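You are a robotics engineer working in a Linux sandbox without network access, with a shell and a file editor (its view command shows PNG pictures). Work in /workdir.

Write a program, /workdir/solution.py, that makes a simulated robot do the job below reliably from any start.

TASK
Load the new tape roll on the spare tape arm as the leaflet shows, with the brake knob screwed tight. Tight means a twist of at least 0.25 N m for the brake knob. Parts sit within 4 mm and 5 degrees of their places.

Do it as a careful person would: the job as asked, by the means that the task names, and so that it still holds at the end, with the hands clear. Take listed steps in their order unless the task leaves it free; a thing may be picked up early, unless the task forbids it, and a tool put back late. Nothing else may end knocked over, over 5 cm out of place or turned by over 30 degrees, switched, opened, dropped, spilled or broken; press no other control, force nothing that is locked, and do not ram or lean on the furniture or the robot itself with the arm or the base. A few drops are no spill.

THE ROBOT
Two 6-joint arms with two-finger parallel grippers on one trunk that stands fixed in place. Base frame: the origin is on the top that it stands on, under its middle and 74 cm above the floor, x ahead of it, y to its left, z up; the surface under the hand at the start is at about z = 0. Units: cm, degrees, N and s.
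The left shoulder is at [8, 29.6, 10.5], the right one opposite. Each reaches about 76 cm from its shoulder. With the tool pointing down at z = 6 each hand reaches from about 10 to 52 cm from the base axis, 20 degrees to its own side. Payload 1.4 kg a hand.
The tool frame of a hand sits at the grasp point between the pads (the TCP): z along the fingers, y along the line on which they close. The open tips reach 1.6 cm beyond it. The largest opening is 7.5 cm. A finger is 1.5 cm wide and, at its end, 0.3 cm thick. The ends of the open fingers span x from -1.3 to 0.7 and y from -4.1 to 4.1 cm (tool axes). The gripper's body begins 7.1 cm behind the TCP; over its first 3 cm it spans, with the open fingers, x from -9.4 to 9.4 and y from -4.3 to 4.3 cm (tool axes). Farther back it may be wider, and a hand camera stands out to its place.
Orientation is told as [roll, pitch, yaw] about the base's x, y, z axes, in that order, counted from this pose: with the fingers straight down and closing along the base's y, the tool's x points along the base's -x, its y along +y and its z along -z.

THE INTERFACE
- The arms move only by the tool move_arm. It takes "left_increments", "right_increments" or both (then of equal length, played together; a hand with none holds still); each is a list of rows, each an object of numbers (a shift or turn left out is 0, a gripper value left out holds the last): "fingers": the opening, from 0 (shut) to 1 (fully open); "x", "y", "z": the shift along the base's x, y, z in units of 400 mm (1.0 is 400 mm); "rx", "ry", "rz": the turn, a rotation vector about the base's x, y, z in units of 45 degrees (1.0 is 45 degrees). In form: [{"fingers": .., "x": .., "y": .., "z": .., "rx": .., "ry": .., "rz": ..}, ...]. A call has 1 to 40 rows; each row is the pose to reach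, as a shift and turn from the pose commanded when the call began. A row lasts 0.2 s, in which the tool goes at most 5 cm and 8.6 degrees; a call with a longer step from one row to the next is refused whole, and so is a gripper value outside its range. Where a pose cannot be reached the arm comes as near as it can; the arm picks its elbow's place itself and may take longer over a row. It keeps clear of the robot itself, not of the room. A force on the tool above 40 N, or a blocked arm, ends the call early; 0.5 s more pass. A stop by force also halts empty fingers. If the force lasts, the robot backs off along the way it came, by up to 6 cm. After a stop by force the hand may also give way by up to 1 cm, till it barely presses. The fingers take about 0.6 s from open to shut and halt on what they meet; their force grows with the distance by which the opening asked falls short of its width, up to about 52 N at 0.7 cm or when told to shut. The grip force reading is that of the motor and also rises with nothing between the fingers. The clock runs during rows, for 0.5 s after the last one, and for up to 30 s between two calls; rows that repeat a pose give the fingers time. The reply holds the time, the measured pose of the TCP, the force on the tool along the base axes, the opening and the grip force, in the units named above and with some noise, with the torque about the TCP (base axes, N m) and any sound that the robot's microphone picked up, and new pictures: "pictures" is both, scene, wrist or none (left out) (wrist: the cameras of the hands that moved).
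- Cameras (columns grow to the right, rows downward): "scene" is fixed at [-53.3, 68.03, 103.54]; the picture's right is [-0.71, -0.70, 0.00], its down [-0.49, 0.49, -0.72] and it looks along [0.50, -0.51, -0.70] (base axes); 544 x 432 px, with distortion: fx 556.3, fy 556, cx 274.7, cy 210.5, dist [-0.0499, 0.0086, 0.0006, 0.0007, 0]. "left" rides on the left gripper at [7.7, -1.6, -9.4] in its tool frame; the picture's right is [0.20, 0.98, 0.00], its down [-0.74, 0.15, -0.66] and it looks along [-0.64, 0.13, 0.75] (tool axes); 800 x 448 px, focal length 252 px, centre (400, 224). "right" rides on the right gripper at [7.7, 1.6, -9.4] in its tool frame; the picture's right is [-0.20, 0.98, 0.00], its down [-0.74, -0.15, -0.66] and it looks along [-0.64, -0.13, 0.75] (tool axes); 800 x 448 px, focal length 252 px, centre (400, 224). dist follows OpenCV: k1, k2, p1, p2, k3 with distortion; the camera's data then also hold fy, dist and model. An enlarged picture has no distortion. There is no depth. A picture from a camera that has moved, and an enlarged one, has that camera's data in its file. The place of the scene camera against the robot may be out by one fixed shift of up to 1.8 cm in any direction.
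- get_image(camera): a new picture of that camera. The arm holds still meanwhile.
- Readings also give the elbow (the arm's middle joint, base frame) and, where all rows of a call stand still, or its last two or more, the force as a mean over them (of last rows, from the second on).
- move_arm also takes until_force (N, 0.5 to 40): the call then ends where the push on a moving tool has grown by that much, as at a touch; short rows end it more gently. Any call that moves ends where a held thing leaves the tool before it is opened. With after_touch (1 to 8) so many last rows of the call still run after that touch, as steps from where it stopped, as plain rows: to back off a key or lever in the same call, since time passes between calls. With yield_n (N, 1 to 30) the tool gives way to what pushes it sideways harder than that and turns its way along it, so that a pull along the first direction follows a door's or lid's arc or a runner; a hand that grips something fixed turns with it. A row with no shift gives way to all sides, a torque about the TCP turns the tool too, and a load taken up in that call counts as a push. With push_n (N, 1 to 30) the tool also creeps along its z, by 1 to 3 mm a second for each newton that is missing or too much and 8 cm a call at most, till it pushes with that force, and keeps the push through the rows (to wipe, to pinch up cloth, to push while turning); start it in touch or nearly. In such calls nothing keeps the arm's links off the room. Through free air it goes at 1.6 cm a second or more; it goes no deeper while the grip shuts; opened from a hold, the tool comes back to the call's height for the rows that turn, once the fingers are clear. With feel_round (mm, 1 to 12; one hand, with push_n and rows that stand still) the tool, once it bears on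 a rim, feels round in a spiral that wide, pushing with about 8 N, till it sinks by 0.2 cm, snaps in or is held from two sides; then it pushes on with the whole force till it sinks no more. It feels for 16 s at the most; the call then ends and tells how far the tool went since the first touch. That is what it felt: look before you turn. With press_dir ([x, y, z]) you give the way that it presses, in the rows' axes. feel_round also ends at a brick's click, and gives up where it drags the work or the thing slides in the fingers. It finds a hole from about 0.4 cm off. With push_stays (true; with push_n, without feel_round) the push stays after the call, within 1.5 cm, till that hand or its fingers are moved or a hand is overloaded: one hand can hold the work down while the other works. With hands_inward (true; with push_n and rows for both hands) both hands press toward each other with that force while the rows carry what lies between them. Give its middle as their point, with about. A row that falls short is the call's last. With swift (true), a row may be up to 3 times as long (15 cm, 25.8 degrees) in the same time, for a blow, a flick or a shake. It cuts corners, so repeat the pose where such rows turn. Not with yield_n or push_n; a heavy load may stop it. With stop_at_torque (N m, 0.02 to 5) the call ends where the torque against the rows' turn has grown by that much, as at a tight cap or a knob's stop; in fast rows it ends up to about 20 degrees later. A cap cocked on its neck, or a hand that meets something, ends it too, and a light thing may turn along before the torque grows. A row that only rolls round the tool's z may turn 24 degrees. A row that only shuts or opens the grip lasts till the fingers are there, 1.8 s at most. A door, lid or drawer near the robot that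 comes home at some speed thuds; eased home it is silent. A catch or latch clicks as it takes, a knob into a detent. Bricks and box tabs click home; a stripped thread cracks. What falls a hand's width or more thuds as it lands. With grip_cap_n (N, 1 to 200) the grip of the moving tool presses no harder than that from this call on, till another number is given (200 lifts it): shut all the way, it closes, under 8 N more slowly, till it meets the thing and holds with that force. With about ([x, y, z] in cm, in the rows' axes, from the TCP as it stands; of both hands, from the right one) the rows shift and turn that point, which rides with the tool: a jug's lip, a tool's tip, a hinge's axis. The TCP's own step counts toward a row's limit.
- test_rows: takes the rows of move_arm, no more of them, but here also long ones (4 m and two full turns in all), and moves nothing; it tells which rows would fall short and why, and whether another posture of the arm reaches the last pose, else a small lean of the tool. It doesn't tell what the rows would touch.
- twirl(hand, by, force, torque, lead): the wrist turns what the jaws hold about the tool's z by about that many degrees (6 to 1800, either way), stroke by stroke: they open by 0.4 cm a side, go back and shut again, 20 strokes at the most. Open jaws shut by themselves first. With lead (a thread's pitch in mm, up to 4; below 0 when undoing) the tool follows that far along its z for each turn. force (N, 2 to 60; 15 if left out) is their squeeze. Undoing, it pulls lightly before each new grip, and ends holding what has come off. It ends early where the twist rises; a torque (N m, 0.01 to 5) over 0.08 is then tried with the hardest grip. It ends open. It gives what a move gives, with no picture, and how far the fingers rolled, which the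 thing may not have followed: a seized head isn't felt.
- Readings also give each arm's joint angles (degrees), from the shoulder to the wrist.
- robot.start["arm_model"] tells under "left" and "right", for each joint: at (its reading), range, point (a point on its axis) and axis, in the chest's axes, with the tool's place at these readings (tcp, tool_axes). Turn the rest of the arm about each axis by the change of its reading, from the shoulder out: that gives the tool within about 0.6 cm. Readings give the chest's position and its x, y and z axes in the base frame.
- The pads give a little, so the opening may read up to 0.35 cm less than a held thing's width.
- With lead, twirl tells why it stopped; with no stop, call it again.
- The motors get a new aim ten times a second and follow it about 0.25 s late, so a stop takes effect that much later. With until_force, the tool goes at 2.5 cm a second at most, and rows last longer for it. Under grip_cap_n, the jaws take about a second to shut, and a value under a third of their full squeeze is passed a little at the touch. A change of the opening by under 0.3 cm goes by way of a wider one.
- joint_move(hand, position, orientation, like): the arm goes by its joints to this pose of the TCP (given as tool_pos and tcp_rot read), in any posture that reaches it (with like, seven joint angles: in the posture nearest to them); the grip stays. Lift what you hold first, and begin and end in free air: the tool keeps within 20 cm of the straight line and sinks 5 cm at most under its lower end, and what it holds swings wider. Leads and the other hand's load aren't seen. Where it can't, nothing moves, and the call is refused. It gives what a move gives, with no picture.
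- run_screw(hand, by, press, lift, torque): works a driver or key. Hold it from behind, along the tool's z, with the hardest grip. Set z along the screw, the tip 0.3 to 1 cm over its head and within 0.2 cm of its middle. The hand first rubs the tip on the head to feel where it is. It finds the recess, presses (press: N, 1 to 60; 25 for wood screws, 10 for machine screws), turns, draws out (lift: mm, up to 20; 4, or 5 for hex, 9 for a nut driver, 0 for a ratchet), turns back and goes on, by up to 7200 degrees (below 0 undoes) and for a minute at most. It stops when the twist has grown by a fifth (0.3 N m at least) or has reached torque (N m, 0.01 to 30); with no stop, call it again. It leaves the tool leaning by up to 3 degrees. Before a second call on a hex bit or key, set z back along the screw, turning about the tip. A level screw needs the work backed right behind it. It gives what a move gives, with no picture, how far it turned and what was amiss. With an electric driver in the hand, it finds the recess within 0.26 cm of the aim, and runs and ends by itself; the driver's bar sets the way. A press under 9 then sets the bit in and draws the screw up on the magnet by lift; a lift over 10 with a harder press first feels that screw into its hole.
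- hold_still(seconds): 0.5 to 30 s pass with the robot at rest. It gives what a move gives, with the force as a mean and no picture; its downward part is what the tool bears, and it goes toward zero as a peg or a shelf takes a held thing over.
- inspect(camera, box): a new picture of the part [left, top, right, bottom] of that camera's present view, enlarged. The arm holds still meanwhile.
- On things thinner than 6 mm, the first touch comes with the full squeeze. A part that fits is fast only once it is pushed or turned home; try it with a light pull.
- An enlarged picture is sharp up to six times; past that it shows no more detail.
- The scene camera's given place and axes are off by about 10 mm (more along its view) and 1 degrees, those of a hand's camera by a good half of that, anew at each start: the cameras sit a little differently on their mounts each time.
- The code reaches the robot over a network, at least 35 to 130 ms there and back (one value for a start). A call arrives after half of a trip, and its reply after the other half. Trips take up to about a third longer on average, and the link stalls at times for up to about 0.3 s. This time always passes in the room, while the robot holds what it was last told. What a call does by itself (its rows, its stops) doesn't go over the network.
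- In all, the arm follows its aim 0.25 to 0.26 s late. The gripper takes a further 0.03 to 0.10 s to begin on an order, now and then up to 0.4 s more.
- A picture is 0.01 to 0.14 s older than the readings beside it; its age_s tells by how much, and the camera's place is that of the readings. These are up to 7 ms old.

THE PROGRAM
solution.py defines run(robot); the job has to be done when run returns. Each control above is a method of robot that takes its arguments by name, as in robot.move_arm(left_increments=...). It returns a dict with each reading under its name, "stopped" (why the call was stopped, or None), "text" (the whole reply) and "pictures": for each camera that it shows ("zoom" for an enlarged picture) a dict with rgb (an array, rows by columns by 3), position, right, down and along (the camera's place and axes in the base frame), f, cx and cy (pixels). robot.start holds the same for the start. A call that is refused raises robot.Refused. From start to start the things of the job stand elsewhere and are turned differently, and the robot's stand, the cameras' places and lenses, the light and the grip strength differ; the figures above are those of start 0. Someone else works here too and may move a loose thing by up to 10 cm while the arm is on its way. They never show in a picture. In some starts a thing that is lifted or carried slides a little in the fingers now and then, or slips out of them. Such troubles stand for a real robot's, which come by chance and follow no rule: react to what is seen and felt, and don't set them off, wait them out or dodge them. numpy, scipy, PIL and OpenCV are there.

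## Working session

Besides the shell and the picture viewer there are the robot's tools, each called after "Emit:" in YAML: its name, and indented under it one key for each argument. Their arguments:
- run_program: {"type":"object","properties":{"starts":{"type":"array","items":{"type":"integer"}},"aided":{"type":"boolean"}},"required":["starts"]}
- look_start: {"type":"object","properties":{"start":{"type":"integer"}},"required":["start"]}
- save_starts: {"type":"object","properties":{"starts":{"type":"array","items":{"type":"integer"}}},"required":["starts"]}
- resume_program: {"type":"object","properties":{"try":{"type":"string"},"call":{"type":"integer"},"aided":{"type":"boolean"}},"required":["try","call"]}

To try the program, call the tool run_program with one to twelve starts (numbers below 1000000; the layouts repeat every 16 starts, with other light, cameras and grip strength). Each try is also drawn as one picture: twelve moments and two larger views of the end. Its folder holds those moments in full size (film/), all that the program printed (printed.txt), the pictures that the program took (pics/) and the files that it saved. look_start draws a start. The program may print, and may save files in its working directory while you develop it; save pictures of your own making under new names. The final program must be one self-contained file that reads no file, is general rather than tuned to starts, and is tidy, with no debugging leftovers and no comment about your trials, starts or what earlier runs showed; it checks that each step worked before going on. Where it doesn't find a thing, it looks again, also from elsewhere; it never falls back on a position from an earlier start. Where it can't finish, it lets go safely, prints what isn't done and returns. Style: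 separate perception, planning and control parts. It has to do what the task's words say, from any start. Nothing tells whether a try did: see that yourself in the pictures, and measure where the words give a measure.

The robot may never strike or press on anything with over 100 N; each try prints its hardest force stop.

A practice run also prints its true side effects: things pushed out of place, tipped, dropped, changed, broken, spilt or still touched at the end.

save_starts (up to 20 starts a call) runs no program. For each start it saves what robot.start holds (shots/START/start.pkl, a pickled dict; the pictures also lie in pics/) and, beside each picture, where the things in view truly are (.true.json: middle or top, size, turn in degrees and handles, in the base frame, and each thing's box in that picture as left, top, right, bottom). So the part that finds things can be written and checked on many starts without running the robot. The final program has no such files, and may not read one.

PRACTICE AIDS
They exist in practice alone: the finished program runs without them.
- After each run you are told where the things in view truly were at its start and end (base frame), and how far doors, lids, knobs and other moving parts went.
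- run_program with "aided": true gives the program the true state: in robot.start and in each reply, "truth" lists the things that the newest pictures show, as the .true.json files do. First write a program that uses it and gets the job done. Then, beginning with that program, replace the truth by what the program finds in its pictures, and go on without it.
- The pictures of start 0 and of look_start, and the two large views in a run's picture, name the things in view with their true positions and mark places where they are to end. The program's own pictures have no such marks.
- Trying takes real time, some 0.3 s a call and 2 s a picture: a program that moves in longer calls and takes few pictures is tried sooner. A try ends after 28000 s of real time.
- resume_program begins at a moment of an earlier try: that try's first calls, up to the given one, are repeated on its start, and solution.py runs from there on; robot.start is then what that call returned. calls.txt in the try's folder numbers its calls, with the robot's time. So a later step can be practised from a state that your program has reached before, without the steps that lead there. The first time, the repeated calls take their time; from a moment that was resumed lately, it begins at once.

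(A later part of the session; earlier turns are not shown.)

```bash
cd /workdir; python3 -c "
import json,pickle
for i in range(16):
    t=json.load(open(f'shots/{i}/pics/000_scene.true.json'))
    s=pickle.load(open(f'shots/{i}/start.pkl','rb'))
    print(i,' | '.join(f\"{x['name'].split()[-1]} {x['centre'][:2]} {x['yaw']:.0f}\" for x in t['things']), s['pictures']['scene']['position'], s['pictures']['scene']['f'], s['pictures']['left']['f'],s['pictures']['right']['f'], s['left_tool_pos'], s['right_tool_pos'], s['pictures']['scene']['rgb'].shape, s['pictures']['left'].keys())
print({(x['name'],tuple(x['size'])) for i in range(16) for x in json.load(open(f'shots/{i}/pics/000_scene.true.json'))['things']})
"; python3 -c "import cv2,scipy,numpy,PIL;print(cv2.__version__,scipy.__version__,numpy.__version__,PIL.__version__)"; python3 -c "import matplotlib" ; python3 -c "import sklearn"; python3 -c "import torch"; which gcc
```

```text
0 hub [21.0, -14.2] 172 | roll [22.4, 35.8] 163 | disc [23.9, -43.0] 48 | knob [28.4, 10.7] 16 | leaflet [49.2, 14.8] -87 [-53.3   68.03 103.54] 556.3 251.6 251.6 [38.86, 22.01, 12.57] [39.81, -29.49, 12.2] (432, 544, 3) dict_keys(['position', 'right', 'down', 'along', 'f', 'cx', 'cy', 'age_s', 'rgb'])
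1 hub [24.5, -30.9] -147 | roll [18.1, 4.7] 111 | disc [31.1, -52.2] 60 | knob [21.7, -18.3] 89 | leaflet [52.2, 10.0] -79 [ -5.44 -71.57  87.45] 453.5 251.6 251.6 [38.87, 21.98, 12.52] [39.7, -29.54, 12.61] (432, 544, 3) dict_keys(['position', 'right', 'down', 'along', 'f', 'cx', 'cy', 'age_s', 'rgb'])
2 hub [30.8, -1.0] 140 | roll [29.5, 41.9] -85 | disc [5.7, -13.7] -28 | knob [33.5, -21.7] -52 | leaflet [57.0, 37.4] -87 [-31.9   75.84 125.31] 556.3 251.6 251.6 [39.85, 29.45, 11.51] [39.82, -29.54, 12.05] (432, 544, 3) dict_keys(['position', 'right', 'down', 'along', 'f', 'cx', 'cy', 'age_s', 'rgb'])
3 hub [46.9, -30.4] 31 | roll [38.4, 24.5] -43 | disc [12.4, 9.7] 121 | knob [20.4, -14.9] -130 | leaflet [63.4, 38.9] -90 [-16.83   8.29 113.99] 505.1 251.6 251.6 [39.18, 29.42, 11.69] [39.78, -29.48, 12.06] (432, 544, 3) dict_keys(['position', 'right', 'down', 'along', 'f', 'cx', 'cy', 'age_s', 'rgb'])
4 hub [33.3, 15.6] 15 | roll [34.4, 36.2] 37 | disc [18.8, -18.5] -4 | knob [27.7, -6.9] -25 | leaflet [62.5, 18.9] -93 [  3.54 -46.21  81.77] 534.1 251.6 251.6 [39.12, 29.48, 11.89] [39.85, -29.51, 12.04] (432, 544, 3) dict_keys(['position', 'right', 'down', 'along', 'f', 'cx', 'cy', 'age_s', 'rgb'])
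5 hub [21.6, -19.3] 85 | roll [29.6, 10.5] 51 | disc [34.4, -33.6] -75 | knob [31.4, -20.1] -60 | leaflet [58.5, 18.9] -91 [-23.57  49.91  75.13] 490.5 251.6 251.6 [39.84, 29.44, 11.9] [39.71, -29.5, 12.22] (432, 544, 3) dict_keys(['position', 'right', 'down', 'along', 'f', 'cx', 'cy', 'age_s', 'rgb'])
6 hub [13.2, -11.1] 151 | roll [21.8, 14.0] 0 | disc [27.8, -23.3] 22 | knob [41.0, -13.9] 61 | leaflet [53.4, 33.3] -107 [ -6.12 153.95 104.75] 556.3 251.6 251.6 [39.48, 29.54, 11.6] [40.08, -29.4, 12.01] (432, 544, 3) dict_keys(['position', 'right', 'down', 'along', 'f', 'cx', 'cy', 'age_s', 'rgb'])
7 hub [31.5, -39.6] -93 | roll [26.7, -2.0] 42 | disc [31.9, -53.7] 72 | knob [19.0, -18.4] -152 | leaflet [55.4, 7.2] -97 [-4.08 31.84 96.37] 498.4 251.6 251.6 [39.63, 29.47, 11.69] [39.66, -29.54, 12.23] (432, 544, 3) dict_keys(['position', 'right', 'down', 'along', 'f', 'cx', 'cy', 'age_s', 'rgb'])
8 hub [29.5, 8.0] -41 | roll [25.1, 28.2] -76 | disc [24.0, -26.5] 49 | knob [40.3, -22.2] 47 | leaflet [56.5, 9.0] -89 [-36.13  87.   140.77] 556.3 251.6 251.6 [39.88, 29.44, 10.72] [39.88, -29.51, 12.1] (432, 544, 3) dict_keys(['position', 'right', 'down', 'along', 'f', 'cx', 'cy', 'age_s', 'rgb'])
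9 hub [19.5, -21.8] 108 | roll [34.9, 39.5] -119 | disc [37.2, -45.1] -164 | knob [16.7, 6.3] -134 | leaflet [59.7, 30.1] -91 [-33.04  79.03  49.58] 446.8 251.6 251.6 [39.92, 29.51, 10.95] [39.82, -29.52, 12.1] (432, 544, 3) dict_keys(['position', 'right', 'down', 'along', 'f', 'cx', 'cy', 'age_s', 'rgb'])
10 hub [18.4, -1.4] -177 | roll [31.1, 36.3] -115 | disc [18.7, -19.4] -51 | knob [44.0, -2.7] 40 | leaflet [57.7, 37.0] -97 [-7.81 86.74 68.66] 446.7 251.6 251.6 [39.62, 29.48, 12.01] [39.42, -29.48, 12.53] (432, 544, 3) dict_keys(['position', 'right', 'down', 'along', 'f', 'cx', 'cy', 'age_s', 'rgb'])
11 hub [18.2, -36.4] -109 | roll [25.1, 16.8] -83 | disc [23.9, -60.0] -99 | knob [23.2, -4.9] 34 | leaflet [49.0, 9.8] -85 [ -9.15 -73.64  92.26] 414.4 251.6 251.6 [38.78, 22.03, 13.6] [39.86, -29.49, 12.07] (432, 544, 3) dict_keys(['position', 'right', 'down', 'along', 'f', 'cx', 'cy', 'age_s', 'rgb'])
12 hub [22.8, -4.9] -91 | roll [22.2, 46.6] -138 | disc [17.9, 10.4] -48 | knob [24.1, 26.9] 166 | leaflet [55.6, 53.9] -108 [-65.81 -20.97  48.97] 556.3 251.6 251.6 [39.28, 29.51, 14.43] [39.84, -29.47, 12.12] (432, 544, 3) dict_keys(['position', 'right', 'down', 'along', 'f', 'cx', 'cy', 'age_s', 'rgb'])
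13 hub [23.9, -21.1] -169 | roll [19.4, 13.7] -65 | disc [29.1, -38.6] -143 | knob [15.6, -7.9] -167 | leaflet [58.8, 16.7] -104 [-23.35  86.67  99.24] 556.3 251.6 251.6 [39.8, 29.5, 11.46] [39.98, -29.46, 11.98] (432, 544, 3) dict_keys(['position', 'right', 'down', 'along', 'f', 'cx', 'cy', 'age_s', 'rgb'])
14 hub [30.2, -34.8] -122 | roll [32.6, 7.3] -169 | disc [36.8, -57.1] -105 | knob [21.0, -12.1] -172 | leaflet [59.6, 12.5] -80 [-26.29  64.47 109.07] 556.3 251.6 251.6 [39.68, 29.47, 11.61] [39.85, -29.45, 12.1] (432, 544, 3) dict_keys(['position', 'right', 'down', 'along', 'f', 'cx', 'cy', 'age_s', 'rgb'])
15 hub [20.9, 9.8] -111 | roll [31.9, 26.7] -3 | disc [28.3, -33.5] 99 | knob [19.7, -5.7] -133 | leaflet [59.8, 30.6] -85 [-9.0000e-02  1.5280e+01  1.1084e+02] 422.0 251.6 251.6 [39.66, 29.48, 12.48] [39.57, -29.45, 12.34] (432, 544, 3) dict_keys(['position', 'right', 'down', 'along', 'f', 'cx', 'cy', 'age_s', 'rgb'])
{('keeper disc', (10.4, 10.1, 2.0)), ('ribbed roll hub', (9.6, 9.4, 6.6)), ('leaflet', (42.0, 19.3, 26.5)), ('new sealer tape roll', (16.2, 16.2, 4.8)), ('brake knob', (4.7, 4.7, 2.3))}
4.12.0 1.16.1 2.3.5 12.3.0Traceback (most recent call last):
  File "<string>", line 1, in <module>
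    import matplotlib
ModuleNotFoundError: No module named 'matplotlib'
Traceback (most recent call last):
  File "<string>", line 1, in <module>
    import sklearn
ModuleNotFoundError: No module named 'sklearn'
Traceback (most recent call last):
  File "<string>", line 1, in <module>
    import torch
ModuleNotFoundError: No module named 'torch'
which: no gcc in (/usr/local/sbin:/usr/local/bin:/usr/sbin:/usr/bin:/sbin:/bin)
```

```bash
cd /workdir; cat > solution.py <<'EOF'
import numpy as np
def run(robot):
    print(dir(robot))
    r = robot.inspect(camera='scene', box=[0,110,250,340])
    print(r['text']); print({k:(v if k!='rgb' else v.shape) for k,v in r['pictures']['zoom'].items()})
    for b in ([0,180,120,280],[80,120,200,220],[140,110,240,200],[80,220,180,310],[160,180,240,270],[220,170,330,260],[310,150,380,210],[310,240,365,290],[215,250,315,350]):
        r = robot.inspect(camera='scene', box=b)
    r = robot.move_arm(right_increments=[{'z':0.1*i} for i in range(1,4)], pictures='wrist')
    print(r['text'])
    print(r.keys())
    r = robot.get_image(camera='left')
    print(r.keys(), r['text'])
    r = robot.test_rows(right_increments=[{'z':1.0}])
    print(r)
    r = robot.test_rows(right_increments=[{'y':1.0}])
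    print(r)
    r = robot.hold_still(seconds=0.5)
    print(r)
EOF
```

```text
(no output)
```

Emit:
run_program:
  starts: [7]
  aided: true

```text
start 7: the program ran to its end; ended at 4 s after 15 calls; force stops 0; side effects: none; picture: runs/003_start7/film.png
truly, at the start (base frame, cm): ribbed roll hub middle [31.5, -39.6, 3.3], turned -93.0 degrees; new sealer tape roll middle [26.7, -2.0, 2.4], turned 42.0 degrees; keeper disc middle [31.9, -53.7, 1.0], turned 72.0 degrees; brake knob middle [19.0, -18.4, 1.2], turned -152.0 degrees; leaflet middle [55.4, 7.2, 13.3], turned -97.0 degrees
truly, at the end (base frame, cm): ribbed roll hub middle [31.5, -39.6, 3.3], turned -93.0 degrees; new sealer tape roll middle [26.7, -2.0, 2.4], turned 42.0 degrees; keeper disc middle [31.9, -53.7, 1.0], turned 72.0 degrees; brake knob middle [19.0, -18.4, 1.2], turned -152.0 degrees; leaflet middle [55.4, 7.2, 13.3], turned -97.0 degrees
: 0, 'foot_top_z': [0.0, 2.3]}, {'name': 'leaflet', 'centre': [55.4, 7.2, 13.3], 'size': [42.0, 19.3, 26.5], 'yaw': -97.0, 'tilt': 0, 'foot_top_z': [0.0, 26.5]}], 'pictures': {}}
{'stopped': None, 'text': 'time_s: 3.5\nleft_tool_pos: [39.63, 29.44, 11.69]\nleft_tcp_rot: [-0.6, 0.9, 0.2]\nleft_wrist_force: [-0.4, -0.2, -0.5]\nleft_mean force: [-0.09, -0.06, -0.03]\nleft_wrist_torque: [0.0, 0.02, 0.0]\nleft_finger_gap: 7.49\nleft_grip_force: 0.1\nleft_joint angles: [0.5, 25.1, 0.0, 75.8, 80.0, 89.4, 0.7]\nleft_elbow: [19.12, 29.76, 34.85]\nright_tool_pos: [39.66, -29.51, 14.71]\nright_tcp_rot: [0.6, 1.0, -0.2]\nright_wrist_force: [-3.6, -0.6, -2.2]\nright_mean force: [-3.72, -0.05, -2.36]\nright_wrist_torque: [0.0, -0.05, -0.03]\nright_finger_gap: 7.49\nright_grip_force: 0.0\nright_joint angles: [0.5, 26.2, 0.0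, 67.3, 87.4, 89.4, 0.6]\nright_elbow: [19.71, -29.98, 34.36]\nchest position: [0.01, 0.0, 10.48]\nchest axes: [[1.0, 0.0, 0.0], [0.0, 1.0, 0.0], [0.0, 0.0, 1.0]]', 'time_s': 3.5, 'left_tool_pos': [39.63, 29.44, 11.69], 'left_tcp_rot': [-0.6, 0.9, 0.2], 'left_wrist_force': [-0.4, -0.2, -0.5], 'left_mean force': [-0.09, -0.06, -0.03], 'left_wrist_torque': [0.0, 0.02, 0.0], 'left_finger_gap': 7.49, 'left_grip_force': 0.1, 'left_joint angles': [0.5, 25.1, 0.0, 75.8, 80.0, 89.4, 0.7], 'left_elbow': [19.12, 29.76, 34.85], 'right_tool_pos': [39.66, -29.51, 14.71], 'right_tcp_rot': [0.6, 1.0, -0.2], 'right_wrist_force': [-3.6, -0.6, -2.2], 'right_mean force': [-3.72, -0.05, -2.36], 'right_wrist_torque': [0.0, -0.05, -0.03], 'right_finger_gap': 7.49, 'right_grip_force': 0.0, 'right_joint angles': [0.5, 26.2, 0.0, 67.3, 87.4, 89.4, 0.6], 'right_elbow': [19.71, -29.98, 34.36], 'chest position': [0.01, 0.0, 10.48], 'chest axes': [[1.0, 0.0, 0.0], [0.0, 1.0, 0.0], [0.0, 0.0, 1.0]], 'truth': [{'name': 'ribbed roll hub', 'centre': [31.5, -39.6, 3.3], 'size': [9.6, 9.4, 6.6], 'yaw': -93.0, 'tilt': 0, 'foot_top_z': [0.0, 6.6]}, {'name': 'new sealer tape roll', 'centre': [26.7, -2.0, 2.4], 'size': [16.2, 16.2, 4.8], 'yaw': 42.0, 'tilt': 0, 'foot_top_z': [0.0, 4.8]}, {'name': 'keeper disc', 'centre': [31.9, -53.7, 1.0], 'size': [10.4, 10.1, 2.0], 'yaw': 72.0, 'tilt': 0, 'foot_top_z': [0.0, 2.0]}, {'name': 'brake knob', 'centre': [19.0, -18.4, 1.2], 'size': [4.7, 4.7, 2.3], 'yaw': -152.0, 'tilt': 0, 'foot_top_z': [0.0, 2.3]}, {'name': 'leaflet', 'centre': [55.4, 7.2, 13.3], 'size': [42.0, 19.3, 26.5], 'yaw': -97.0, 'tilt': 0, 'foot_top_z': [0.0, 26.5]}], 'pictures': {}}
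```

```bash
cd /workdir; ls -R runs/003_start7; cat runs/003_start7/printed.txt | cut -c1-1200 | head -120; cat runs/003_start7/calls.txt
```

```text
runs/003_start7:
calls.txt
film
film.png
pics
printed.txt
solution.py

runs/003_start7/film:
00_0s.png
01_0s.png
02_0s.png
03_0s.png
04_0s.png
05_0s.png
06_4s.png
07_4s.png
08_4s.png
09_4s.png
10_4s.png
11_4s.png

runs/003_start7/pics:
000_left.json
000_left.png
000_right.json
000_right.png
000_scene.json
000_scene.png
001_zoom.json
001_zoom.png
002_zoom.json
002_zoom.png
003_zoom.json
003_zoom.png
004_zoom.json
004_zoom.png
005_zoom.json
005_zoom.png
006_zoom.json
006_zoom.png
007_zoom.json
007_zoom.png
008_zoom.json
008_zoom.png
009_zoom.json
009_zoom.png
010_zoom.json
010_zoom.png
011_right.json
011_right.png
012_left.json
012_left.png
['Refused', '__class__', '__delattr__', '__dict__', '__dir__', '__doc__', '__eq__', '__firstlineno__', '__format__', '__ge__', '__getattr__', '__getattribute__', '__getstate__', '__gt__', '__hash__', '__init__', '__init_subclass__', '__le__', '__lt__', '__module__', '__ne__', '__new__', '__reduce__', '__reduce_ex__', '__repr__', '__setattr__', '__sizeof__', '__static_attributes__', '__str__', '__subclasshook__', '__weakref__', '_answer', '_n', 'start']
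1.86 times; it has an f, cx and cy of its own
{'position': array([-4.08, 31.84, 96.37]), 'right': array([-0.7884, -0.6152,  0.    ]), 'down': array([-0.4973,  0.6373, -0.5887]), 'along': array([ 0.3622, -0.4641, -0.8083]), 'f': 925.4, 'cx': 531.6, 'cy': 190.2, 'age_s': 0.05, 'rgb': (435, 544, 3)}
time_s: 2.1
left_tool_pos: [39.63, 29.44, 11.69]
left_tcp_rot: [-0.6, 0.9, 0.2]
left_wrist_force: [-1.1, 0.8, -0.1]
left_wrist_torque: [0.0, -0.02, 0.01]
left_finger_gap: 7.49
left_grip_force: 0.1
left_joint angles: [0.5, 25.1, 0.0, 75.8, 80.0, 89.4, 0.7]
left_elbow: [19.12, 29.76, 34.85]
right_tool_pos: [39.62, -29.5, 14.69]
right_tcp_rot: [0.6, 1.1, -0.1]
right_wrist_force: [-7.4, 0.0, -3.9]
right_wrist_torque: [0.02, -0.09, 0.02]
right_finger_gap: 7.49
right_grip_force: 0.1
right_joint angles: [0.5, 26.2, 0.0, 67.4, 87.5, 89.4, 0.6]
right_elbow: [19.71, -29.98, 34.36]
right hand out of reach, approached as far as the arm can: row 1 (row 1: joint 4 at its end (1 is at the shoulder); short by 1.6 cm and 0.0 degrees)
right joints allow a turn about the tool's z of: [120.0, -120.0]
chest position: [0.01, 0.0, 10.48]
chest axes: [[1.0, 0.0, 0.0], [0.0, 1.0, 0.0], [0.0, 0.0, 1.0]]
dict_keys(['stopped', 'text', 'time_s', 'left_tool_pos', 'left_tcp_rot', 'left_wrist_force', 'left_wrist_torque', 'left_finger_gap', 'left_grip_force', 'left_joint angles', 'left_elbow', 'right_tool_pos', 'right_tcp_rot', 'right_wrist_force', 'right_wrist_torque', 'right_finger_gap', 'right_grip_force', 'right_joint angles', 'right_elbow', 'right hand out of reach, approached as far as the arm can', "right joints allow a turn about the tool's z of", 'chest position', 'chest axes', 'truth', 'pictures'])
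dict_keys(['stopped', 'text', 'taken', 'truth', 'pictures']) taken
{'stopped': None, 'text': 'right hand would fall short: row 1 (row 1: joint 4 at its end (1 is at the shoulder); short by 39.9 cm and 0.0 degrees; no clear posture reaches the last pose from here)', 'right hand would fall short': 'row 1 (row 1: joint 4 at its end (1 is at the shoulder); short by 39.9 cm and 0.0 degrees; no clear posture reaches the last pose from here)', 'truth': [{'name': 'ribbed roll hub', 'centre': [31.5, -39.6, 3.3], 'size': [9.6, 9.4, 6.6], 'yaw': -93.0, 'tilt': 0, 'foot_top_z': [0.0, 6.6]}, {'name': 'new sealer tape roll', 'centre': [26.7, -2.0, 2.4], 'size': [16.2, 16.2, 4.8], 'yaw': 42.0, 'tilt': 0, 'foot_top_z': [0.0, 4.8]}, {'name': 'keeper disc', 'centre': [31.9, -53.7, 1.0], 'size': [10.4, 10.1, 2.0], 'yaw': 72.0, 'tilt': 0, 'foot_top_z': [0.0, 2.0]}, {'name': 'brake knob', 'centre': [19.0, -18.4, 1.2], 'size': [4.7, 4.7, 2.3], 'yaw': -152.0, 'tilt': 0, 'foot_top_z': [0.0, 2.3]}, {'name': 'leaflet', 'centre': [55.4, 7.2, 13.3], 'size': [42.0, 19.3, 26.5], 'yaw': -97.0, 'tilt': 0, 'foot_top_z': [0.0, 26.5]}], 'pictures': {}}
{'stopped': None, 'text': 'right hand would fall short: row 1 (row 1: joint 4 at its end (1 is at the shoulder); short by 32.0 cm and 0.0 degrees; no clear posture reaches the last pose from here; it does with the tool turned by [21.0, -21.0, -1.0] degrees about the base axes)', 'right hand would fall short': 'row 1 (row 1: joint 4 at its end (1 is at the shoulder); short by 32.0 cm and 0.0 degrees; no clear posture reaches the last pose from here; it does with the tool turned by [21.0, -21.0, -1.0] degrees about the base axes)', 'truth': [{'name': 'ribbed roll hub', 'centre': [31.5, -39.6, 3.3], 'size': [9.6, 9.4, 6.6], 'yaw': -93.0, 'tilt': 0, 'foot_top_z':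 [0.0, 6.6]}, {'name': 'new sealer tape roll', 'centre': [26.7, -2.0, 2.4], 'size': [16.2, 16.2, 4.8], 'yaw': 42.0, 'tilt': 0, 'foot_top_z': [0.0, 4.8]}, {'name': 'keeper disc', 'centre': [31.9, -53.7, 1.0], 'size': [10.4, 10.1, 2.0], 'yaw': 72.0, 'tilt': 0, 'foot_top_z': [0.0, 2.0]}, {'name': 'brake knob', 'centre': [19.0, -18.4, 1.2], 'size': [4.7, 4.7, 2.3], 'yaw': -152.0, 'tilt': 0, 'foot_top_z': [0.0, 2.3]}, {'name': 'leaflet', 'centre': [55.4, 7.2, 13.3], 'size': [42.0, 19.3, 26.5], 'yaw': -97.0, 'tilt': 0, 'foot_top_z': 
{'stopped': None, 'text': 'time_s: 3.5\nleft_tool_pos: [39.63, 29.44, 11.69]\nleft_tcp_rot: [-0.6, 0.9, 0.2]\nleft_wrist_force: [-0.4, -0.2, -0.5]\nleft_mean force: [-0.09, -0.06, -0.03]\nleft_wrist_torque: [0.0, 0.02, 0.0]\nleft_finger_gap: 7.49\nleft_grip_force: 0.1\nleft_joint angles: [0.5, 25.1, 0.0, 75.8, 80.0, 89.4, 0.7]\nleft_elbow: [19.12, 29.76, 34.85]\nright_tool_pos: [39.66, -29.51, 14.71]\nright_tcp_rot: [0.6, 1.0, -0.2]\nright_wrist_force: [-3.6, -0.6, -2.2]\nright_mean force: [-3.72, -0.05, -2.36]\nright_wrist_torque: [0.0, -0.05, -0.03]\nright_finger_gap: 7.49\nright_grip_force: 0.0\nright_joint angles: [0.5, 26.2, 0.0, 67.3, 87.4, 89.4, 0.6]\nright_elbow: [19.71, -29.98, 34.36]\nchest position: [0.01, 0.0, 10.48]\nchest axes: [[1.0, 0.0, 0.0], [0.0, 1.0, 0.0], [0.0, 0.0, 1.0]]', 'time_s': 3.5, 'left_tool_pos': [39.63, 29.44, 11.69], 'left_tcp_rot': [-0.6, 0.9, 0.2], 'left_wrist_force': [-0.4, -0.2, -0.5], 'left_mean force': [-0.09, -0.06, -0.03], 'left_wrist_torque': [0.0, 0.02, 0.0], 'left_finger_gap': 7.49, 'left_grip_force': 0.1, 'left_joint angles': [0.5, 25.1, 0.0, 75.8, 80.0, 89.4, 0.7], 'left_elbow': [19.12, 29.76, 34.85], 'right_tool_pos': [39.66, -29.51, 14
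1 0.3 s inspect
2 0.4 s inspect
3 0.5 s inspect
4 0.6 s inspect
5 0.7 s inspect
6 0.8 s inspect
7 0.9 s inspect
8 1.0 s inspect
9 1.1 s inspect
10 1.2 s inspect
11 2.1 s move_arm
12 2.2 s get_image
13 2.4 s test_rows
14 2.5 s test_rows
15 3.5 s hold_still
```

```bash
cd /workdir; cat > mont.py <<'EOF'
import sys
from PIL import Image, ImageDraw
def mont(files, out, cols=3, w=None):
    ims=[Image.open(f).convert('RGB') for f in files]
    if w: ims=[i.resize((w,int(i.height*w/i.width)),Image.LANCZOS) for i in ims]
    W=max(i.width for i in ims);H=max(i.height for i in ims)
    rows=(len(ims)+cols-1)//cols
    m=Image.new('RGB',(W*cols,H*rows))
    for k,i in enumerate(ims):
        ImageDraw.Draw(i).text((3,3),'/'.join(files[k].split('/')[-3:]),fill=(0,255,255))
        m.paste(i,((k%cols)*W,(k//cols)*H))
    m.save(out)
if __name__=='__main__':
    mont(sys.argv[4:],sys.argv[1],int(sys.argv[2]),int(sys.argv[3]) or None)
EOF
python3 mont.py tmp/a.png 3 0 runs/003_start7/pics/00[2-9]_zoom.png runs/003_start7/pics/010_zoom.png
```

```text
(no output)
```

View /workdir/tmp/a.png

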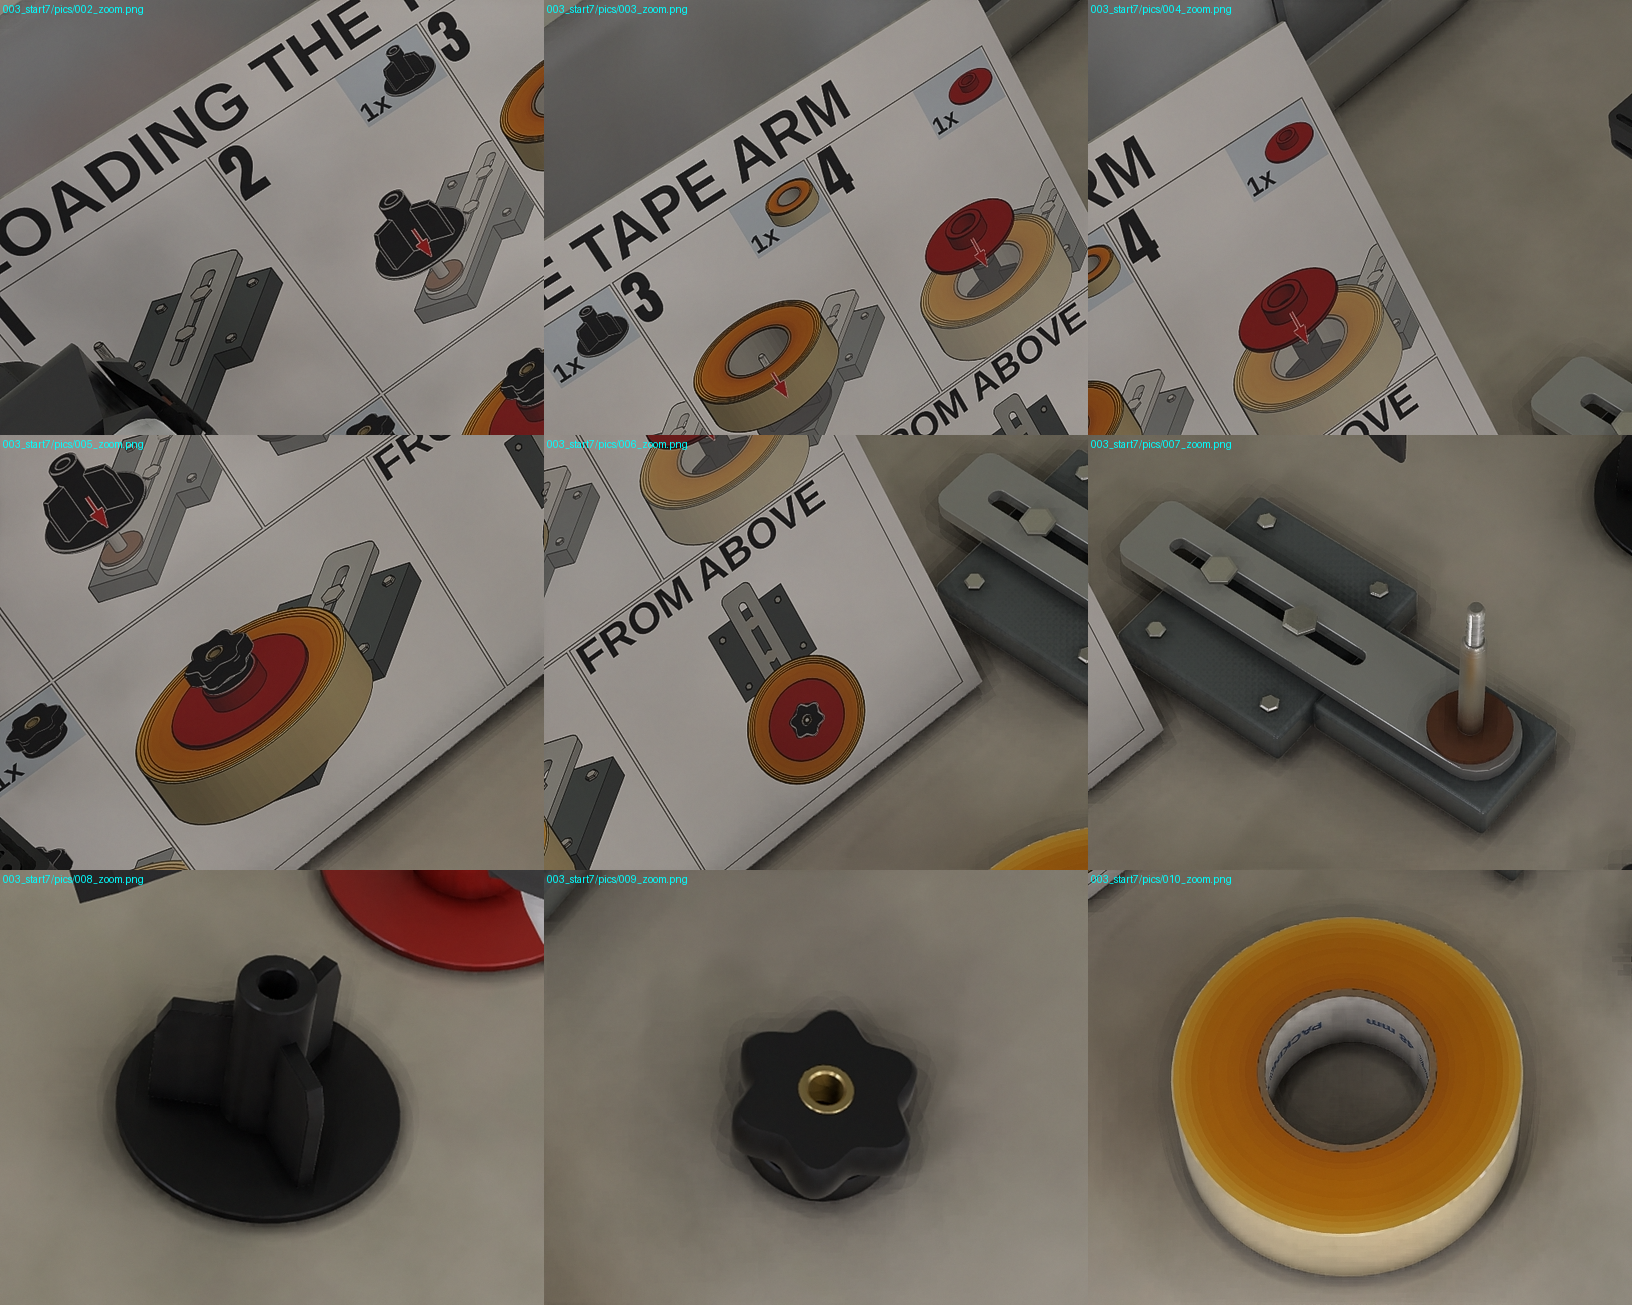

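```bash
cd /workdir; cat > tmp/kin0.py <<'EOF'
import pickle,numpy as np
from scipy.spatial.transform import Rotation as Ro
np.set_printoptions(precision=3,suppress=True,linewidth=150)
for i in (0,2,7,11,12):
  s=pickle.load(open(f'shots/{i}/start.pkl','rb'))
  for h in ('left','right'):
    m=s['arm_model'][h]
    q0=np.array(m['at']); P=np.array(m['point'])+[0,0,10.5]; A=np.array(m['axis']); t=np.array(m['tcp'])+[0,0,10.5]; T=np.array(m['tool_axes']).T
    q=np.array([0,0,0,90,90,90,0.])
    R=np.eye(3);p=np.zeros(3);PP=[];AA=[]
    for k in range(7):
        if k==2: continue
        PP.append(R@P[k]+p);AA.append(R@A[k])
        r=Ro.from_rotvec(A[k]/np.linalg.norm(A[k])*np.radians(q[k]-q0[k])).as_matrix()
        p=p+R@(P[k]-r@P[k]);R=R@r
    if i in (0,12): print(i,h);print(np.c_[PP,AA]);print(R@t+p);print((R@T).round(3))
    else: print(R@t+p)
EOF
python3 tmp/kin0.py
```

```text
0 left
[[ 6.    30.     6.41   0.     0.    -1.   ]
 [ 8.002 30.001 10.5   -0.     1.     0.   ]
 [ 8.002 29.999 36.904 -0.     1.     0.   ]
 [32.501 30.002 42.905 -0.     1.     0.   ]
 [36.451 30.004 35.505  1.     0.    -0.   ]
 [32.494 29.997 31.975 -0.     0.     1.   ]]
[28.098 30.002 18.872]
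[[-1. -0.  0.]
 [-0.  1. -0.]
 [ 0. -0. -1.]]
0 right
[[  6.    -30.      6.41    0.      0.      1.   ]
 [  8.    -29.999  10.5     0.      1.      0.   ]
 [  7.997 -29.995  36.901   0.      1.     -0.   ]
 [ 32.496 -29.998  42.9     0.      1.     -0.   ]
 [ 36.447 -30.003  35.504  -1.      0.     -0.   ]
 [ 32.503 -30.001  31.977   0.      0.     -1.   ]]
[ 28.096 -30.004  18.868]
[[-1.  0.  0.]
 [ 0.  1.  0.]
 [-0.  0. -1.]]
[28.103 29.995 18.879]
[ 28.096 -30.003  18.874]
[28.095 29.999 18.874]
[ 28.099 -29.995  18.876]
[28.101 29.998 18.872]
[ 28.1   -29.995  18.874]
12 left
[[ 6.    30.     6.41   0.     0.    -1.   ]
 [ 8.    29.997 10.5    0.     1.     0.   ]
 [ 7.996 29.998 36.906  0.     1.     0.   ]
 [32.496 29.996 42.902  0.     1.    -0.   ]
 [36.447 29.998 35.506  1.    -0.    -0.   ]
 [32.49  29.994 31.977  0.     0.     1.   ]]
[28.098 29.995 18.87 ]
[[-1.  0. -0.]
 [ 0.  1. -0.]
 [ 0. -0. -1.]]
12 right
[[  6.    -30.      6.41    0.      0.      1.   ]
 [  8.    -29.998  10.5     0.      1.      0.   ]
 [  8.001 -30.     36.9     0.      1.     -0.   ]
 [ 32.502 -30.004  42.908   0.      1.     -0.   ]
 [ 36.449 -29.997  35.51   -1.      0.     -0.   ]
 [ 32.493 -30.006  31.975  -0.     -0.     -1.   ]]
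[ 28.1   -30.006  18.878]
[[-1.  0. -0.]
 [ 0.  1. -0.]
 [-0. -0. -1.]]
```

View /workdir/runs/003_start7/film.png

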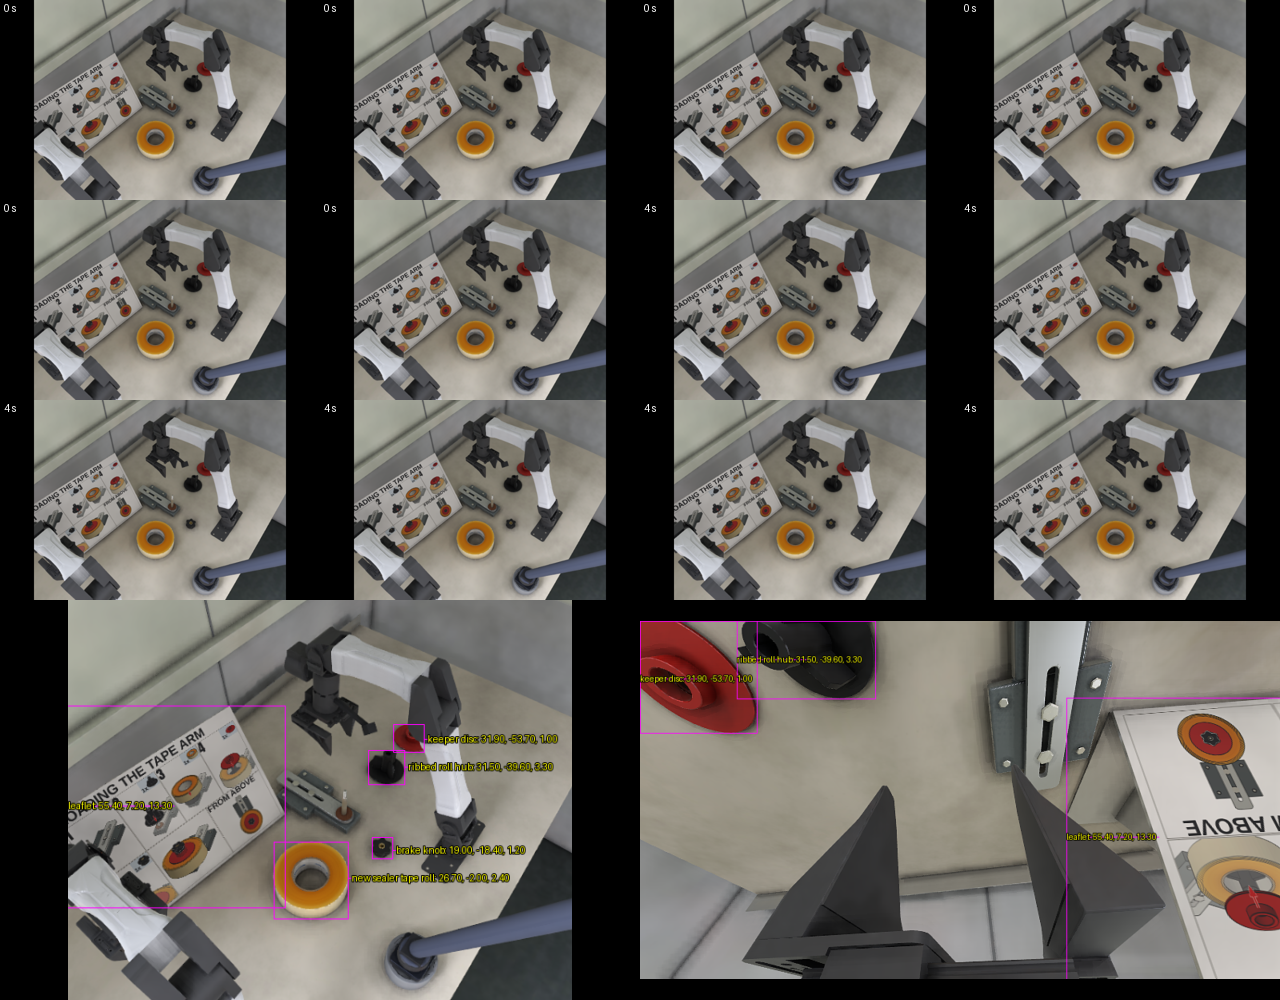

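```bash
cd /workdir; cat > solution.py <<'EOF'
import numpy as np, pickle, os, json
ARM={12:(322,250),9:(285,228),15:(275,168),4:(345,235),3:(292,148),5:(290,245),14:(255,240),7:(272,212)}
POS={12:-65.81,9:-33.04,15:-0.09,4:3.54,3:-16.83,5:-23.57,14:-26.29,7:-4.08}
def run(robot):
    print(os.getcwd(), os.listdir('.'), os.path.exists('/workdir/mont.py'))
    s=robot.start; c=s['pictures']['scene']
    k=min(POS,key=lambda k:abs(POS[k]-c['position'][0]))
    out=[]
    for t in s['truth']:
        if t['name']=='leaflet': continue
        d=np.array(t['centre'])-c['position']; z=d@c['along']
        u=c['cx']+c['f']*(d@c['right'])/z; v=c['cy']+c['f']*(d@c['down'])/z
        w=max(45,c['f']*t['size'][0]*0.8/z)
        r=robot.inspect(camera='scene',box=[int(u-w),int(v-w*.8),int(u+w),int(v+w*.8)])
        out.append((t,r['pictures']['zoom']))
    u,v=ARM[k]
    for du,dv,w in ((0,0,80),(-25,-20,45),(25,-20,45),(-25,20,45),(25,20,45)):
        r=robot.inspect(camera='scene',box=[int(u+du-w),int(v+dv-w*.8),int(u+du+w),int(v+dv+w*.8)])
        out.append((None,r['pictures']['zoom']))
    pickle.dump(out,open('zooms.pkl','wb'))
EOF
```

```text
(no output)
```

Emit:
run_program:
  starts: [12,9,15,4,3,5,14,7]
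  aided: true

```text
start 12: the program ran to its end; ended at 2 s after 9 calls; force stops 0; side effects: none; picture: runs/004_start12/film.png
truly, at the start (base frame, cm): ribbed roll hub middle [22.8, -4.9, 3.3], turned -91.0 degrees; new sealer tape roll middle [22.2, 46.6, 2.4], turned -138.0 degrees; keeper disc middle [17.9, 10.4, 1.0], turned -48.0 degrees; brake knob middle [24.1, 26.9, 1.2], turned 166.0 degrees; leaflet middle [55.6, 53.9, 13.3], turned -108.0 degrees
truly, at the end (base frame, cm): ribbed roll hub middle [22.8, -4.9, 3.3], turned -91.0 degrees; new sealer tape roll middle [22.2, 46.6, 2.4], turned -138.0 degrees; keeper disc middle [17.9, 10.4, 1.0], turned -48.0 degrees; brake knob middle [24.1, 26.9, 1.2], turned 166.0 degrees; leaflet middle [55.6, 53.9, 13.3], turned -108.0 degrees
/workdir/runs/004_start12 ['.link', 'solution.py', 'printed.txt', 'pics'] True

start 9: the program ran to its end; ended at 1 s after 9 calls; force stops 0; side effects: none; picture: runs/004_start9/film.png
truly, at the start (base frame, cm): ribbed roll hub middle [19.5, -21.8, 3.3], turned 108.0 degrees; new sealer tape roll middle [34.9, 39.5, 2.4], turned -119.0 degrees; keeper disc middle [37.2, -45.1, 1.0], turned -164.0 degrees; brake knob middle [16.7, 6.3, 1.2], turned -134.0 degrees; leaflet middle [59.7, 30.1, 13.3], turned -91.0 degrees
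truly, at the end (base frame, cm): ribbed roll hub middle [19.5, -21.8, 3.3], turned 108.0 degrees; new sealer tape roll middle [34.9, 39.5, 2.4], turned -119.0 degrees; keeper disc middle [37.2, -45.1, 1.0], turned -164.0 degrees; brake knob middle [16.7, 6.3, 1.2], turned -134.0 degrees; leaflet middle [59.7, 30.1, 13.3], turned -91.0 degrees
/workdir/runs/004_start9 ['.link', 'solution.py', 'printed.txt', 'pics'] True

start 15: the program ran to its end; ended at 1 s after 9 calls; force stops 0; side effects: none; picture: runs/004_start15/film.png
truly, at the start (base frame, cm): ribbed roll hub middle [20.9, 9.8, 3.3], turned -111.0 degrees; new sealer tape roll middle [31.9, 26.7, 2.4], turned -3.0 degrees; keeper disc middle [28.3, -33.5, 1.0], turned 99.0 degrees; brake knob middle [19.7, -5.7, 1.2], turned -133.0 degrees; leaflet middle [59.8, 30.6, 13.3], turned -85.0 degrees
truly, at the end (base frame, cm): ribbed roll hub middle [20.9, 9.8, 3.3], turned -111.0 degrees; new sealer tape roll middle [31.9, 26.7, 2.4], turned -3.0 degrees; keeper disc middle [28.3, -33.5, 1.0], turned 99.0 degrees; brake knob middle [19.7, -5.7, 1.2], turned -133.0 degrees; leaflet middle [59.8, 30.6, 13.3], turned -85.0 degrees
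/workdir/runs/004_start15 ['.link', 'solution.py', 'printed.txt', 'pics'] True

start 4: the program ran to its end; ended at 1 s after 9 calls; force stops 0; side effects: none; picture: runs/004_start4/film.png
truly, at the start (base frame, cm): ribbed roll hub middle [33.3, 15.6, 3.3], turned 15.0 degrees; new sealer tape roll middle [34.4, 36.2, 2.4], turned 37.0 degrees; keeper disc middle [18.8, -18.5, 1.0], turned -4.0 degrees; brake knob middle [27.7, -6.9, 1.2], turned -25.0 degrees; leaflet middle [62.5, 18.9, 13.3], turned -93.0 degrees
truly, at the end (base frame, cm): ribbed roll hub middle [33.3, 15.6, 3.3], turned 15.0 degrees; new sealer tape roll middle [34.4, 36.2, 2.4], turned 37.0 degrees; keeper disc middle [18.8, -18.5, 1.0], turned -4.0 degrees; brake knob middle [27.7, -6.9, 1.2], turned -25.0 degrees; leaflet middle [62.5, 18.9, 13.3], turned -93.0 degrees
/workdir/runs/004_start4 ['.link', 'solution.py', 'printed.txt', 'pics'] True

start 3: the program ran to its end; ended at 1 s after 9 calls; force stops 0; side effects: none; picture: runs/004_start3/film.png
truly, at the start (base frame, cm): ribbed roll hub middle [46.9, -30.4, 3.3], turned 31.0 degrees; new sealer tape roll middle [38.4, 24.5, 2.4], turned -43.0 degrees; keeper disc middle [12.4, 9.7, 1.0], turned 121.0 degrees; brake knob middle [20.4, -14.9, 1.2], turned -130.0 degrees; leaflet middle [63.4, 38.9, 13.3], turned -90.0 degrees
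truly, at the end (base frame, cm): ribbed roll hub middle [46.9, -30.4, 3.3], turned 31.0 degrees; new sealer tape roll middle [38.4, 24.5, 2.4], turned -43.0 degrees; keeper disc middle [12.4, 9.7, 1.0], turned 121.0 degrees; brake knob middle [20.4, -14.9, 1.2], turned -130.0 degrees; leaflet middle [63.4, 38.9, 13.3], turned -90.0 degrees
/workdir/runs/004_start3 ['.link', 'solution.py', 'printed.txt', 'pics'] True

start 5: the program ran to its end; ended at 1 s after 9 calls; force stops 0; side effects: none; picture: runs/004_start5/film.png
truly, at the start (base frame, cm): ribbed roll hub middle [21.6, -19.3, 3.3], turned 85.0 degrees; new sealer tape roll middle [29.6, 10.5, 2.4], turned 51.0 degrees; keeper disc middle [34.4, -33.6, 1.0], turned -75.0 degrees; brake knob middle [31.4, -20.1, 1.2], turned -60.0 degrees; leaflet middle [58.5, 18.9, 13.3], turned -91.0 degrees
truly, at the end (base frame, cm): ribbed roll hub middle [21.6, -19.3, 3.3], turned 85.0 degrees; new sealer tape roll middle [29.6, 10.5, 2.4], turned 51.0 degrees; keeper disc middle [34.4, -33.6, 1.0], turned -75.0 degrees; brake knob middle [31.4, -20.1, 1.2], turned -60.0 degrees; leaflet middle [58.5, 18.9, 13.3], turned -91.0 degrees
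/workdir/runs/004_start5 ['.link', 'solution.py', 'printed.txt', 'pics'] True

start 14: the program ran to its end; ended at 1 s after 9 calls; force stops 0; side effects: none; picture: runs/004_start14/film.png
truly, at the start (base frame, cm): ribbed roll hub middle [30.2, -34.8, 3.3], turned -122.0 degrees; new sealer tape roll middle [32.6, 7.3, 2.4], turned -169.0 degrees; keeper disc middle [36.8, -57.1, 1.0], turned -105.0 degrees; brake knob middle [21.0, -12.1, 1.2], turned -172.0 degrees; leaflet middle [59.6, 12.5, 13.3], turned -80.0 degrees
truly, at the end (base frame, cm): ribbed roll hub middle [30.2, -34.8, 3.3], turned -122.0 degrees; new sealer tape roll middle [32.6, 7.3, 2.4], turned -169.0 degrees; keeper disc middle [36.8, -57.1, 1.0], turned -105.0 degrees; brake knob middle [21.0, -12.1, 1.2], turned -172.0 degrees; leaflet middle [59.6, 12.5, 13.3], turned -80.0 degrees
/workdir/runs/004_start14 ['.link', 'solution.py', 'printed.txt', 'pics'] True

start 7: the program ran to its end; ended at 1 s after 9 calls; force stops 0; side effects: none; picture: runs/004_start7/film.png
truly, at the start (base frame, cm): ribbed roll hub middle [31.5, -39.6, 3.3], turned -93.0 degrees; new sealer tape roll middle [26.7, -2.0, 2.4], turned 42.0 degrees; keeper disc middle [31.9, -53.7, 1.0], turned 72.0 degrees; brake knob middle [19.0, -18.4, 1.2], turned -152.0 degrees; leaflet middle [55.4, 7.2, 13.3], turned -97.0 degrees
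truly, at the end (base frame, cm): ribbed roll hub middle [31.5, -39.6, 3.3], turned -93.0 degrees; new sealer tape roll middle [26.7, -2.0, 2.4], turned 42.0 degrees; keeper disc middle [31.9, -53.7, 1.0], turned 72.0 degrees; brake knob middle [19.0, -18.4, 1.2], turned -152.0 degrees; leaflet middle [55.4, 7.2, 13.3], turned -97.0 degrees
/workdir/runs/004_start7 ['.link', 'solution.py', 'printed.txt', 'pics'] True
```

```bash
cd /workdir; python3 mont.py tmp/a.png 3 0 runs/004_start12/pics/00[1-9]_zoom.png;python3 mont.py tmp/b.png 3 0 runs/004_start15/pics/00[1-9]_zoom.png;python3 mont.py tmp/c.png 3 0 runs/004_start4/pics/00[1-9]_zoom.png
```

```text
(no output)
```

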